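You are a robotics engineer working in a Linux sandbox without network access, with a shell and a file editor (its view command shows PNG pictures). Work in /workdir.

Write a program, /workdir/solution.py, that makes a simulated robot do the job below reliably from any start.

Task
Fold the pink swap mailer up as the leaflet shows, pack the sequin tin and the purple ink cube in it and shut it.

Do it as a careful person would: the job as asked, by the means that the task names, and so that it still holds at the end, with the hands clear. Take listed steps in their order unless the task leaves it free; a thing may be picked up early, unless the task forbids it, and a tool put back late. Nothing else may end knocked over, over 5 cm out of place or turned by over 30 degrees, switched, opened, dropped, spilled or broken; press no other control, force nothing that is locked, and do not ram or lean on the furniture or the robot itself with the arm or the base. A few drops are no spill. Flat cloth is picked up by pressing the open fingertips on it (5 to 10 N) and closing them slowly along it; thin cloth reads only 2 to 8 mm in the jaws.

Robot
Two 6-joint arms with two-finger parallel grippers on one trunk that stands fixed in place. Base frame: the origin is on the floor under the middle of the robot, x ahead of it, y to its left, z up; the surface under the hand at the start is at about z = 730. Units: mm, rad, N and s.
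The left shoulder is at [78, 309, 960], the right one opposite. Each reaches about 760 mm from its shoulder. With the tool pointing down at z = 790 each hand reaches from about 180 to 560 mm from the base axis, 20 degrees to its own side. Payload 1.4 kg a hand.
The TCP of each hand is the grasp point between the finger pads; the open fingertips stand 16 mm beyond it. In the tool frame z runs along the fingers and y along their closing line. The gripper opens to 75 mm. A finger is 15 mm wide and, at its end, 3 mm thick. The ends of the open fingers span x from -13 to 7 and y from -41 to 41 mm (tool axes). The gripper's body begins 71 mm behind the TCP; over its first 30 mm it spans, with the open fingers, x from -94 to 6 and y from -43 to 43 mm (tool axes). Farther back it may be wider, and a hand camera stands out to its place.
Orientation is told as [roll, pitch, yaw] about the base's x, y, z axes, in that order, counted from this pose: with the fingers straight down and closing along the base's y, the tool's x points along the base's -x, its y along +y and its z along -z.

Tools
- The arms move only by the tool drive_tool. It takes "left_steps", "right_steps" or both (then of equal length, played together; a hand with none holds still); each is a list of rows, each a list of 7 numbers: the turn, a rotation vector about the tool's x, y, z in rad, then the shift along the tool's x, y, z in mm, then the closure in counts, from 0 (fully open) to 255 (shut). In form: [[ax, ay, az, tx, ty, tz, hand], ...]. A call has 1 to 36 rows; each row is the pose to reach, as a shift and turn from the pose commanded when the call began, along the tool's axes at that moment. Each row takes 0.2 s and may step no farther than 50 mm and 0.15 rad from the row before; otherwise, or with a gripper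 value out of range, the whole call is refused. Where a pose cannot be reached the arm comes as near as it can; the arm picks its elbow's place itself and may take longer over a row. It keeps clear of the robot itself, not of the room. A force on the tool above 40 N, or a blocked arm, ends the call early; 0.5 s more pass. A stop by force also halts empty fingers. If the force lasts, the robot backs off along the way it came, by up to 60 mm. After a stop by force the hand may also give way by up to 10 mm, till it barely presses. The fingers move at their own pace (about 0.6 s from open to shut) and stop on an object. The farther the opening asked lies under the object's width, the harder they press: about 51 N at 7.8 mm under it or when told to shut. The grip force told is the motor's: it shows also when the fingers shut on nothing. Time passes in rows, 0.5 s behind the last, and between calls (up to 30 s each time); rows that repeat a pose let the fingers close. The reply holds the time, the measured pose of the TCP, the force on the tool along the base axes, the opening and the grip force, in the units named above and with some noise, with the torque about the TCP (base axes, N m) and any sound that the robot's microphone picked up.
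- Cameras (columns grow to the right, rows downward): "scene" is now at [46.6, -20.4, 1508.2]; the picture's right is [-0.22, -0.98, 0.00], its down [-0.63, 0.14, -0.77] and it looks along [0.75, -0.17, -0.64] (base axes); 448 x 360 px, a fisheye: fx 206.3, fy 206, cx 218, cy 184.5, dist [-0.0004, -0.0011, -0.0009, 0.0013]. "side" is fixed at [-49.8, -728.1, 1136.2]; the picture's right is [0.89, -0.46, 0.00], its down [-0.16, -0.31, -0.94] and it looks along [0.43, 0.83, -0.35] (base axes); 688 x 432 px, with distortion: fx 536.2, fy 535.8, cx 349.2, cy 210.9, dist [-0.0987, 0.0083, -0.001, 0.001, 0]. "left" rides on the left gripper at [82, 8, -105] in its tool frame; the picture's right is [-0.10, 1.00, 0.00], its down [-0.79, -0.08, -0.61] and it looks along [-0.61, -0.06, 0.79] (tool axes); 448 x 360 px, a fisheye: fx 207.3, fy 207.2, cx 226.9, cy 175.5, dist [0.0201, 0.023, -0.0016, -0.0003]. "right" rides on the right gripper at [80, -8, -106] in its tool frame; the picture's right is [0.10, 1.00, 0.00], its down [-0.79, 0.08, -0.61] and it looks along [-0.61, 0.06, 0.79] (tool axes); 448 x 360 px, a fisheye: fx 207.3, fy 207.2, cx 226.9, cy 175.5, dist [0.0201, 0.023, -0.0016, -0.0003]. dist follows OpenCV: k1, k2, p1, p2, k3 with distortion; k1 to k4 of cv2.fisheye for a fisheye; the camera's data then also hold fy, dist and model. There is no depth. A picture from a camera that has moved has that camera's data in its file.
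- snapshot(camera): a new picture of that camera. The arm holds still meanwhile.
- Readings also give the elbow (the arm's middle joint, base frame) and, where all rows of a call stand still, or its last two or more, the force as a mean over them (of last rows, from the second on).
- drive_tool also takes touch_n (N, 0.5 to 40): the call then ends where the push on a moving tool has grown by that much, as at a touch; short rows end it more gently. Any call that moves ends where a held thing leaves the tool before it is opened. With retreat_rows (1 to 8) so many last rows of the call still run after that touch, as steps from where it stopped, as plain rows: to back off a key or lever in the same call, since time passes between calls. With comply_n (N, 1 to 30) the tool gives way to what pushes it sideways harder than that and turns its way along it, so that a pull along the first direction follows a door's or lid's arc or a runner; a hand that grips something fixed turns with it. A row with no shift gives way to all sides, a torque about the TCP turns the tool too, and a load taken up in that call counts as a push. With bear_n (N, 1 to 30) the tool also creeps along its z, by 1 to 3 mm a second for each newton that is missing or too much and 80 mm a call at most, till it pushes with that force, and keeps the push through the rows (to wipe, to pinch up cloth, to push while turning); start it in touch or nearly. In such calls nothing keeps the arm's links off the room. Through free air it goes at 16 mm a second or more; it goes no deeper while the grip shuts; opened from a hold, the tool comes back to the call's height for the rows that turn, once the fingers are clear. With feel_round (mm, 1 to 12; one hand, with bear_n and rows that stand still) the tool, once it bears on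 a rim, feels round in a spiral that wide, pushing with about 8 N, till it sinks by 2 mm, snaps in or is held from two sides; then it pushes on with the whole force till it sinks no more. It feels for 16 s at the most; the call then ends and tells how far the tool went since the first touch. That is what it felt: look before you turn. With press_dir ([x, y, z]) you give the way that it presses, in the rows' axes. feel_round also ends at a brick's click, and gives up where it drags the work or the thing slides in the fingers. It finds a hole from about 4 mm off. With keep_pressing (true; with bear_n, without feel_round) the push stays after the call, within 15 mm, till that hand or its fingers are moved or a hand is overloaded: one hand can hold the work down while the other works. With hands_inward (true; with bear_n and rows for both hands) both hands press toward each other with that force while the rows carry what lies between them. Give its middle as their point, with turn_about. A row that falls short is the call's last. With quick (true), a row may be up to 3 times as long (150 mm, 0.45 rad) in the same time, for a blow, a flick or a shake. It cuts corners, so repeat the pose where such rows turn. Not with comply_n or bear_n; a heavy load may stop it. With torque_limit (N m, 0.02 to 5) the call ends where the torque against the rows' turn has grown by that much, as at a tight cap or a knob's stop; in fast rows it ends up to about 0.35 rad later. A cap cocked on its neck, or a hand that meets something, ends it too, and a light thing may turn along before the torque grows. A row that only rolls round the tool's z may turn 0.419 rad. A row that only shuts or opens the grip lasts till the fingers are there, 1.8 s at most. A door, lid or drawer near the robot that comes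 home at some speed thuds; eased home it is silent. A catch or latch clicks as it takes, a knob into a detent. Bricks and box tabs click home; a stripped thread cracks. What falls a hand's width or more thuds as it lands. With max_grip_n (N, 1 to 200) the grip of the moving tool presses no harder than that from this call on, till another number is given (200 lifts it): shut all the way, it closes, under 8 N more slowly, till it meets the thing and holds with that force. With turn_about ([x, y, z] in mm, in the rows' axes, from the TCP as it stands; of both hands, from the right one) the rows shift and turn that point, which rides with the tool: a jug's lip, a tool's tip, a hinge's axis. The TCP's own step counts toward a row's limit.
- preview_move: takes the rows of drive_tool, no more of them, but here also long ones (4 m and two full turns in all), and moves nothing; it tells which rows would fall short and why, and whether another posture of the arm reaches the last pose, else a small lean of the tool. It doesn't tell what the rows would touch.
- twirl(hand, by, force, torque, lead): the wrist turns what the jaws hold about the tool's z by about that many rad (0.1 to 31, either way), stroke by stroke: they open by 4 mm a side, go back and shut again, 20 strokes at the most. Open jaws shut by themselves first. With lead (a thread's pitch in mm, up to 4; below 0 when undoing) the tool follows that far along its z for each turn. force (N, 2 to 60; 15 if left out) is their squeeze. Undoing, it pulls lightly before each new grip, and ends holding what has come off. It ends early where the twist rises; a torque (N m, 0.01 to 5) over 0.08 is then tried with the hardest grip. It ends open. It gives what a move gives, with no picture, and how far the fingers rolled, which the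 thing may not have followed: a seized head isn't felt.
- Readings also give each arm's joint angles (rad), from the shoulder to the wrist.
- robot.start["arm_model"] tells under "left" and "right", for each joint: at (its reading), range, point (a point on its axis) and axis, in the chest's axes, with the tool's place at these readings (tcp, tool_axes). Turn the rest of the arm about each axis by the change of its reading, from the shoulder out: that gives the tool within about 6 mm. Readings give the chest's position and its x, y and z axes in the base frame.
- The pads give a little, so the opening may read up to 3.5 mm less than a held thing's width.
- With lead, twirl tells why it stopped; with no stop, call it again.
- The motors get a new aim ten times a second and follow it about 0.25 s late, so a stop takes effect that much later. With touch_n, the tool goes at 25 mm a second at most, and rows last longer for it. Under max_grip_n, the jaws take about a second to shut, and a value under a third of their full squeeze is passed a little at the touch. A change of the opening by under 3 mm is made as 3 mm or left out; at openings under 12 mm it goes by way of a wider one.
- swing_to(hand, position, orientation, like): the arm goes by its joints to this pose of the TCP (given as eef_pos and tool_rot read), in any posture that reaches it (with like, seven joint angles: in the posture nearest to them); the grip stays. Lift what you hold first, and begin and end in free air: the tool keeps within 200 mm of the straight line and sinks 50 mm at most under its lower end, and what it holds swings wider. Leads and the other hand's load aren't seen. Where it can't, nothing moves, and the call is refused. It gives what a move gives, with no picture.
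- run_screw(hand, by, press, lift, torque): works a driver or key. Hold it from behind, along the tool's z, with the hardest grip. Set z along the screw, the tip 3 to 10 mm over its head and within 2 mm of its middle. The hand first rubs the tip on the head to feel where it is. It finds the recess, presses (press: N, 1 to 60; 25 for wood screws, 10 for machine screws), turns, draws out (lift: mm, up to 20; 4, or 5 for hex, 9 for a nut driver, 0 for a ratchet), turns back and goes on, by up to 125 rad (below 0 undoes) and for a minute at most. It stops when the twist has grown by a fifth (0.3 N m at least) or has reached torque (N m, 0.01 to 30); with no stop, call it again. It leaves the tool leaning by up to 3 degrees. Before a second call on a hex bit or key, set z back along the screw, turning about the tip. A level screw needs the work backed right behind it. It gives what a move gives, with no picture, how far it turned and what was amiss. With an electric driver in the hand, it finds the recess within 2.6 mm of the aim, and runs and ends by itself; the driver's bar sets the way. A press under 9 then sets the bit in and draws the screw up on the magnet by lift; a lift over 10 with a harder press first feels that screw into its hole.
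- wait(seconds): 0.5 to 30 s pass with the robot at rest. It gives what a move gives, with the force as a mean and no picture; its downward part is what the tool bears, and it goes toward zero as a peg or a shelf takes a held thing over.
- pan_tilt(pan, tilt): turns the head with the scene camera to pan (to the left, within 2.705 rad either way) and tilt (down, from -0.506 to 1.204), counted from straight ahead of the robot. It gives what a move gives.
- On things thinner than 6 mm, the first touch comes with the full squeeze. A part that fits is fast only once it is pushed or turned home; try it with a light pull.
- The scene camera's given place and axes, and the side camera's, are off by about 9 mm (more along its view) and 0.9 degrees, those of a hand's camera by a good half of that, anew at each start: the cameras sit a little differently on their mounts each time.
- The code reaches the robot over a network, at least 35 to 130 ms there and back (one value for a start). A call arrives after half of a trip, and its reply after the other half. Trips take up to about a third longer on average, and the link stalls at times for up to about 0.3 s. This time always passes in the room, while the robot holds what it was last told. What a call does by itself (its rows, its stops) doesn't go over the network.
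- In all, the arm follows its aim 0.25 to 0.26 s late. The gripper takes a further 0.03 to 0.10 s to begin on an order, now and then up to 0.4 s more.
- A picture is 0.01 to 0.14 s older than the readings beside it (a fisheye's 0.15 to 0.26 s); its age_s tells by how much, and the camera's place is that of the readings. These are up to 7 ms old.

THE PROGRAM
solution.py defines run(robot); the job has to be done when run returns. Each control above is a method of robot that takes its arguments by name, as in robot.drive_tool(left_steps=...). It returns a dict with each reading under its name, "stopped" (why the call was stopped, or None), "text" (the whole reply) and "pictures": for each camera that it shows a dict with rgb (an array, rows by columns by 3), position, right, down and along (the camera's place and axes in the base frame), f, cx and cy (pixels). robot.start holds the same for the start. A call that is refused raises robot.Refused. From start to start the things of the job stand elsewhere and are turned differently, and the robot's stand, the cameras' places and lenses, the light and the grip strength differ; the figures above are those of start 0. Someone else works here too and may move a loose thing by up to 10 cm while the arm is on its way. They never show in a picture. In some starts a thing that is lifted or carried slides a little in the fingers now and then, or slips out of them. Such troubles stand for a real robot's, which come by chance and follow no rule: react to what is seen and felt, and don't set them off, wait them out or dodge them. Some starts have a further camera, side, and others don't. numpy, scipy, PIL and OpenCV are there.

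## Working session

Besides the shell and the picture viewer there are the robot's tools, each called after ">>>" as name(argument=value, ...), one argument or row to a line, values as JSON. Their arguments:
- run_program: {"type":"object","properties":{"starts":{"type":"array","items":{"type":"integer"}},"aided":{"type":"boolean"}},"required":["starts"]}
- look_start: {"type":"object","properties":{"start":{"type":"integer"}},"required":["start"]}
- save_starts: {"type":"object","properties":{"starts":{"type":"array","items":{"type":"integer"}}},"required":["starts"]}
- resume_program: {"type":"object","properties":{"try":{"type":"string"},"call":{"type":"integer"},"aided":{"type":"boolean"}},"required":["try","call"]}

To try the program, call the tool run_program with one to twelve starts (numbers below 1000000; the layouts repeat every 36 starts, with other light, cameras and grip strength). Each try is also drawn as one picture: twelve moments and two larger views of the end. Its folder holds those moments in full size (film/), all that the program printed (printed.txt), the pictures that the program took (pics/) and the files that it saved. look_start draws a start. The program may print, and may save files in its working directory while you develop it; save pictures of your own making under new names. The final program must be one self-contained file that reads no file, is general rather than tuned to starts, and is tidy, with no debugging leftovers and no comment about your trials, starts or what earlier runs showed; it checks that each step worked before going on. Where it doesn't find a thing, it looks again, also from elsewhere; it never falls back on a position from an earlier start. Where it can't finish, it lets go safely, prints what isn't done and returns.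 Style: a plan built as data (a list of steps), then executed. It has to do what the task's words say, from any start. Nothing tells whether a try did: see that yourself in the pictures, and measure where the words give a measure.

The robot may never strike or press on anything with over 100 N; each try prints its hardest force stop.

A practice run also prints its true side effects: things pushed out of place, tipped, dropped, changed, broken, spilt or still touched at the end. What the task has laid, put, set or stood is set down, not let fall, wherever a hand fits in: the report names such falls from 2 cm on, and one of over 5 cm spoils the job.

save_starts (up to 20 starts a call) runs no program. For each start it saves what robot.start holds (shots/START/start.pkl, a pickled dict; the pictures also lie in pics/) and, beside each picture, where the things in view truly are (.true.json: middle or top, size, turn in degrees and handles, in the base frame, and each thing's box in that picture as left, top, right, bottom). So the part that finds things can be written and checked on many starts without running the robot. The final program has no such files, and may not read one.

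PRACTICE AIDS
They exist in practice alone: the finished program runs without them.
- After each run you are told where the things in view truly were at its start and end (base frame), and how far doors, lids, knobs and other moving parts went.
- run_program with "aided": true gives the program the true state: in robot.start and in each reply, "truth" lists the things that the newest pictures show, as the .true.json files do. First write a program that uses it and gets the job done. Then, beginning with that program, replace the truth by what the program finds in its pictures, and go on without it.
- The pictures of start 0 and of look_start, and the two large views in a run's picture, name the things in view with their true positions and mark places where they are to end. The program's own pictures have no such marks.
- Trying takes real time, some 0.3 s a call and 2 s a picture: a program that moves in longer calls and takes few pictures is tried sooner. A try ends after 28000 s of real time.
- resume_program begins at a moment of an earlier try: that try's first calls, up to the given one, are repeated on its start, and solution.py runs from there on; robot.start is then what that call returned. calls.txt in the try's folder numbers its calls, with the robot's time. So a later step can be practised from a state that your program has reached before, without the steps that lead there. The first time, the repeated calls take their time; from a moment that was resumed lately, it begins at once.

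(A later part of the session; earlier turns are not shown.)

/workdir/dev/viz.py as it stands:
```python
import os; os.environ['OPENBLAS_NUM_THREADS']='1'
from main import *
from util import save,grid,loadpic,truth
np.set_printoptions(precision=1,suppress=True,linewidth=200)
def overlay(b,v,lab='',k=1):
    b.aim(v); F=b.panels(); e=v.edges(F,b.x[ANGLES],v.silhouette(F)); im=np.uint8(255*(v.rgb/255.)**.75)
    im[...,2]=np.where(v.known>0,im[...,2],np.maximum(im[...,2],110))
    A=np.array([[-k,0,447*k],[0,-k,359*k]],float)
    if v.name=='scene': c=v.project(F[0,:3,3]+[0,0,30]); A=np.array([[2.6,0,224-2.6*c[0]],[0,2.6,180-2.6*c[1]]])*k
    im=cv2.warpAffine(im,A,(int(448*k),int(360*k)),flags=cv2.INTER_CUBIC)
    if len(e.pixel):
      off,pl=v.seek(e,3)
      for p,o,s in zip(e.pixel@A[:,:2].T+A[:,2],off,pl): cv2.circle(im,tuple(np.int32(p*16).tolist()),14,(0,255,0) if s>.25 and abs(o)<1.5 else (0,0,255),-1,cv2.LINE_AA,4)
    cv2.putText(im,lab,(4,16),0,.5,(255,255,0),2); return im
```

>>> run_program(
  starts=[234,532],
  aided=true,
)

```text
start 234: the program ran to its end; ended at 265 s after 168 calls; force stops 0; side effects: swap box back is still touched; swap box flap is still touched; picture: runs/085_start234/film.png
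truly, at the start (base frame, mm): pink swap mailer middle [376.0, 54.0, 731.0], turned -42.0 degrees; sequin tin middle [362.0, -210.0, 739.0], turned -15.0 degrees; pink swap mailer inside top [378.0, 57.0, 732.0], turned -42.0 degrees; purple ink cube middle [563.0, 340.0, 739.0], turned 92.0 degrees; pink swap mailer front wall middle [326.0, -2.0, 731.0], turned to 0.0 degrees (shut 90.0, open 0.0); teal pennant middle [332.0, 635.0, 738.0], turned -90.0 degrees; pink swap mailer right front ear middle [401.0, -68.0, 731.0], turned to -0.0 degrees (shut 90.0, open 0.0); purple pennant middle [402.0, 610.0, 738.0], turned -90.0 degrees; pink swap mailer right outer wall middle [454.0, -17.0, 731.0], turned to -0.0 degrees (shut 90.0, open 0.0); pink swap mailer right wall top middle [473.0, -34.0, 731.0], turned to -0.0 degrees (shut 90.0, open 0.0); pink swap mailer left front ear middle [252.0, 66.0, 731.0], turned to -0.0 degrees (shut 90.0, open 0.0); yellow pennant middle [402.0, 685.0, 738.0], turned -90.0 degrees; pink swap mailer right inner wall middle [492.0, -51.0, 731.0], turned to -0.0 degrees (shut 90.0, open 0.0); pink pennant middle [332.0, 735.0, 738.0], turned -90.0 degrees; letter r sticker middle [472.0, 635.0, 738.0], turned -90.0 degrees; beige release board middle [437.0, 682.0, 732.0], turned -90.0 degrees
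truly, at the end (base frame, mm): pink swap mailer middle [408.0, -6.0, 731.0], turned 4.0 degrees; sequin tin middle [315.0, -290.0, 739.0], turned 16.0 degrees; pink swap mailer inside top [408.0, -2.0, 732.0], turned 4.0 degrees; purple ink cube middle [563.0, 340.0, 739.0], turned 92.0 degrees; pink swap mailer back wall middle [404.0, 69.0, 731.0], turned to 0.0 degrees (shut 90.0, open 0.0); pink swap mailer tuck flap middle [395.0, 213.0, 731.0], turned to 1.1 degrees (shut 90.0, open 0.0); pink swap mailer lid middle [399.0, 143.0, 731.0], turned to 0.0 degrees (shut 90.0, open 0.0); pink swap mailer left back ear middle [304.0, 61.0, 731.0], turned to 0.0 degrees (shut 90.0, open 0.0); pink swap mailer right back ear middle [504.0, 74.0, 731.0], turned to 0.1 degrees (shut 90.0, open 0.0); pink swap mailer left outer wall middle [304.0, -13.0, 731.0], turned to 0.0 degrees (shut 90.0, open 0.0); pink swap mailer right outer wall middle [513.0, 1.0, 731.0], turned to 0.0 degrees (shut 90.0, open 0.0); pink swap mailer right lid wing middle [489.0, 150.0, 731.0], turned to 0.0 degrees (shut 90.0, open 0.0); pink swap mailer front wall middle [413.0, -80.0, 731.0], turned to -0.0 degrees (shut 90.0, open 0.0); pink swap mailer left lid wing middle [309.0, 139.0, 731.0], turned to 0.1 degrees (shut 90.0, open 0.0); pink swap mailer left wall top middle [277.0, -14.0, 731.0], turned to -0.0 degrees (shut 90.0, open 0.0); pink swap mailer right wall top middle [539.0, 2.0, 731.0], turned to 0.0 degrees (shut 90.0, open 0.0)
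truly, parts that move: pink swap mailer front wall turns from 90 (shut) to 0 (open) degrees: 0 at the start, 0 to 0 on the way, -0 at the end; pink swap mailer right front ear turns from 90 (shut) to 0 (open) degrees: -0 at the start, -0 to -0 on the way, 0 at the end; pink swap mailer right outer wall turns from 90 (shut) to 0 (open) degrees: -0 at the start, -0 to -0 on the way, 0 at the end; pink swap mailer right wall top turns from 90 (shut) to 0 (open) degrees: -0 at the start, -0 to -0 on the way, 0 at the end; pink swap mailer left front ear turns from 90 (shut) to 0 (open) degrees: -0 at the start, -0 to -0 on the way, 0 at the end; pink swap mailer right inner wall turns from 90 (shut) to 0 (open) degrees: -0 at the start, -0 to -0 on the way, 0 at the end; pink swap mailer left outer wall turns from 90 (shut) to 0 (open) degrees: -0 at the start, -0 to -0 on the way, 0 at the end; pink swap mailer left lid wing turns from 90 (shut) to 0 (open) degrees: 0 at the start, 0 to 0.1 on the way, 0.1 at the end
168 crease the front wall: the finger has not got under the tuck
FAILED 9 crease the front wall

start 532: the program ran to its end; ended at 140 s after 90 calls; force stops 0; side effects: none; picture: runs/085_start532/film.png
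truly, at the start (base frame, mm): pink swap mailer middle [439.0, 38.0, 731.0], turned 100.0 degrees; sequin tin middle [486.0, -278.0, 739.0], turned -21.0 degrees; pink swap mailer inside top [435.0, 38.0, 732.0], turned 100.0 degrees; purple ink cube middle [502.0, 332.0, 739.0], turned 163.0 degrees; pink swap mailer left lid wing middle [306.0, -76.0, 731.0], turned to 0.0 degrees (shut 90.0, open 0.0); pink swap mailer right back ear middle [349.0, 124.0, 731.0], turned to 0.0 degrees (shut 90.0, open 0.0); pink swap mailer left back ear middle [384.0, -73.0, 731.0], turned to 0.0 degrees (shut 90.0, open 0.0); pink swap mailer right wall top middle [416.0, 168.0, 731.0], turned to -0.0 degrees (shut 90.0, open 0.0); pink swap mailer right inner wall middle [412.0, 193.0, 731.0], turned to -0.0 degrees (shut 90.0, open 0.0); pink swap mailer right outer wall middle [421.0, 142.0, 731.0], turned to -0.0 degrees (shut 90.0, open 0.0); pink swap mailer right lid wing middle [275.0, 101.0, 731.0], turned to 0.0 degrees (shut 90.0, open 0.0); pink swap mailer lid middle [292.0, 13.0, 731.0], turned to -0.0 degrees (shut 90.0, open 0.0); pink swap mailer back wall middle [365.0, 25.0, 731.0], turned to -0.0 degrees (shut 90.0, open 0.0); pink swap mailer left outer wall middle [457.0, -65.0, 731.0], turned to -0.0 degrees (shut 90.0, open 0.0); pink swap mailer left wall top middle [461.0, -91.0, 731.0], turned to -0.0 degrees (shut 90.0, open 0.0); pink swap mailer right front ear middle [494.0, 150.0, 731.0], turned to -0.0 degrees (shut 90.0, open 0.0)
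truly, at the end (base frame, mm): pink swap mailer middle [439.0, 38.0, 731.0], turned 100.0 degrees; sequin tin middle [247.0, 265.0, 739.0], turned 86.0 degrees; pink swap mailer inside top [435.0, 38.0, 732.0], turned 100.0 degrees; purple ink cube middle [502.0, 332.0, 739.0], turned 163.0 degrees; purple pennant middle [352.0, 560.0, 738.0], turned -90.0 degrees; teal pennant middle [282.0, 585.0, 738.0], turned -90.0 degrees; letter r sticker middle [422.0, 585.0, 738.0], turned -90.0 degrees; yellow pennant middle [352.0, 635.0, 738.0], turned -90.0 degrees; beige release board middle [387.0, 632.0, 732.0], turned -90.0 degrees; letter t sticker middle [492.0, 560.0, 738.0], turned -90.0 degrees; pink swap mailer right inner wall middle [412.0, 193.0, 731.0], turned to -0.0 degrees (shut 90.0, open 0.0); pink swap mailer right wall top middle [416.0, 168.0, 731.0], turned to -0.0 degrees (shut 90.0, open 0.0); pink pennant middle [282.0, 685.0, 738.0], turned -90.0 degrees; pink swap mailer right back ear middle [349.0, 124.0, 731.0], turned to 0.0 degrees (shut 90.0, open 0.0); letter u sticker middle [492.0, 635.0, 738.0], turned -90.0 degrees; pink swap mailer right outer wall middle [421.0, 142.0, 731.0], turned to -0.0 degrees (shut 90.0, open 0.0)
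truly, parts that move: pink swap mailer left lid wing turns from 90 (shut) to 0 (open) degrees: 0 at the start, 0 to 0 on the way, 0 at the end; pink swap mailer right back ear turns from 90 (shut) to 0 (open) degrees: 0 at the start, 0 to 0 on the way, 0 at the end; pink swap mailer left back ear turns from 90 (shut) to 0 (open) degrees: 0 at the start, 0 to 0 on the way, 0 at the end; pink swap mailer right wall top turns from 90 (shut) to 0 (open) degrees: -0 at the start, -0 to -0 on the way, -0 at the end; pink swap mailer right inner wall turns from 90 (shut) to 0 (open) degrees: -0 at the start, -0 to -0 on the way, -0 at the end; pink swap mailer right outer wall turns from 90 (shut) to 0 (open) degrees: -0 at the start, -0 to -0 on the way, -0 at the end; pink swap mailer right lid wing turns from 90 (shut) to 0 (open) degrees: 0 at the start, 0 to 0 on the way, 0 at the end; pink swap mailer lid turns from 90 (shut) to 0 (open) degrees: -0 at the start, -0 to -0 on the way, -0 at the end
72 lay the blank out: the right hand finds no spot to drag the blank by
81 lay the blank out: the right hand finds no spot to drag the blank by
90 lay the blank out: the right hand finds no spot to drag the blank by
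FAILED 6 lay the blank out
```

View /tmp/a.png

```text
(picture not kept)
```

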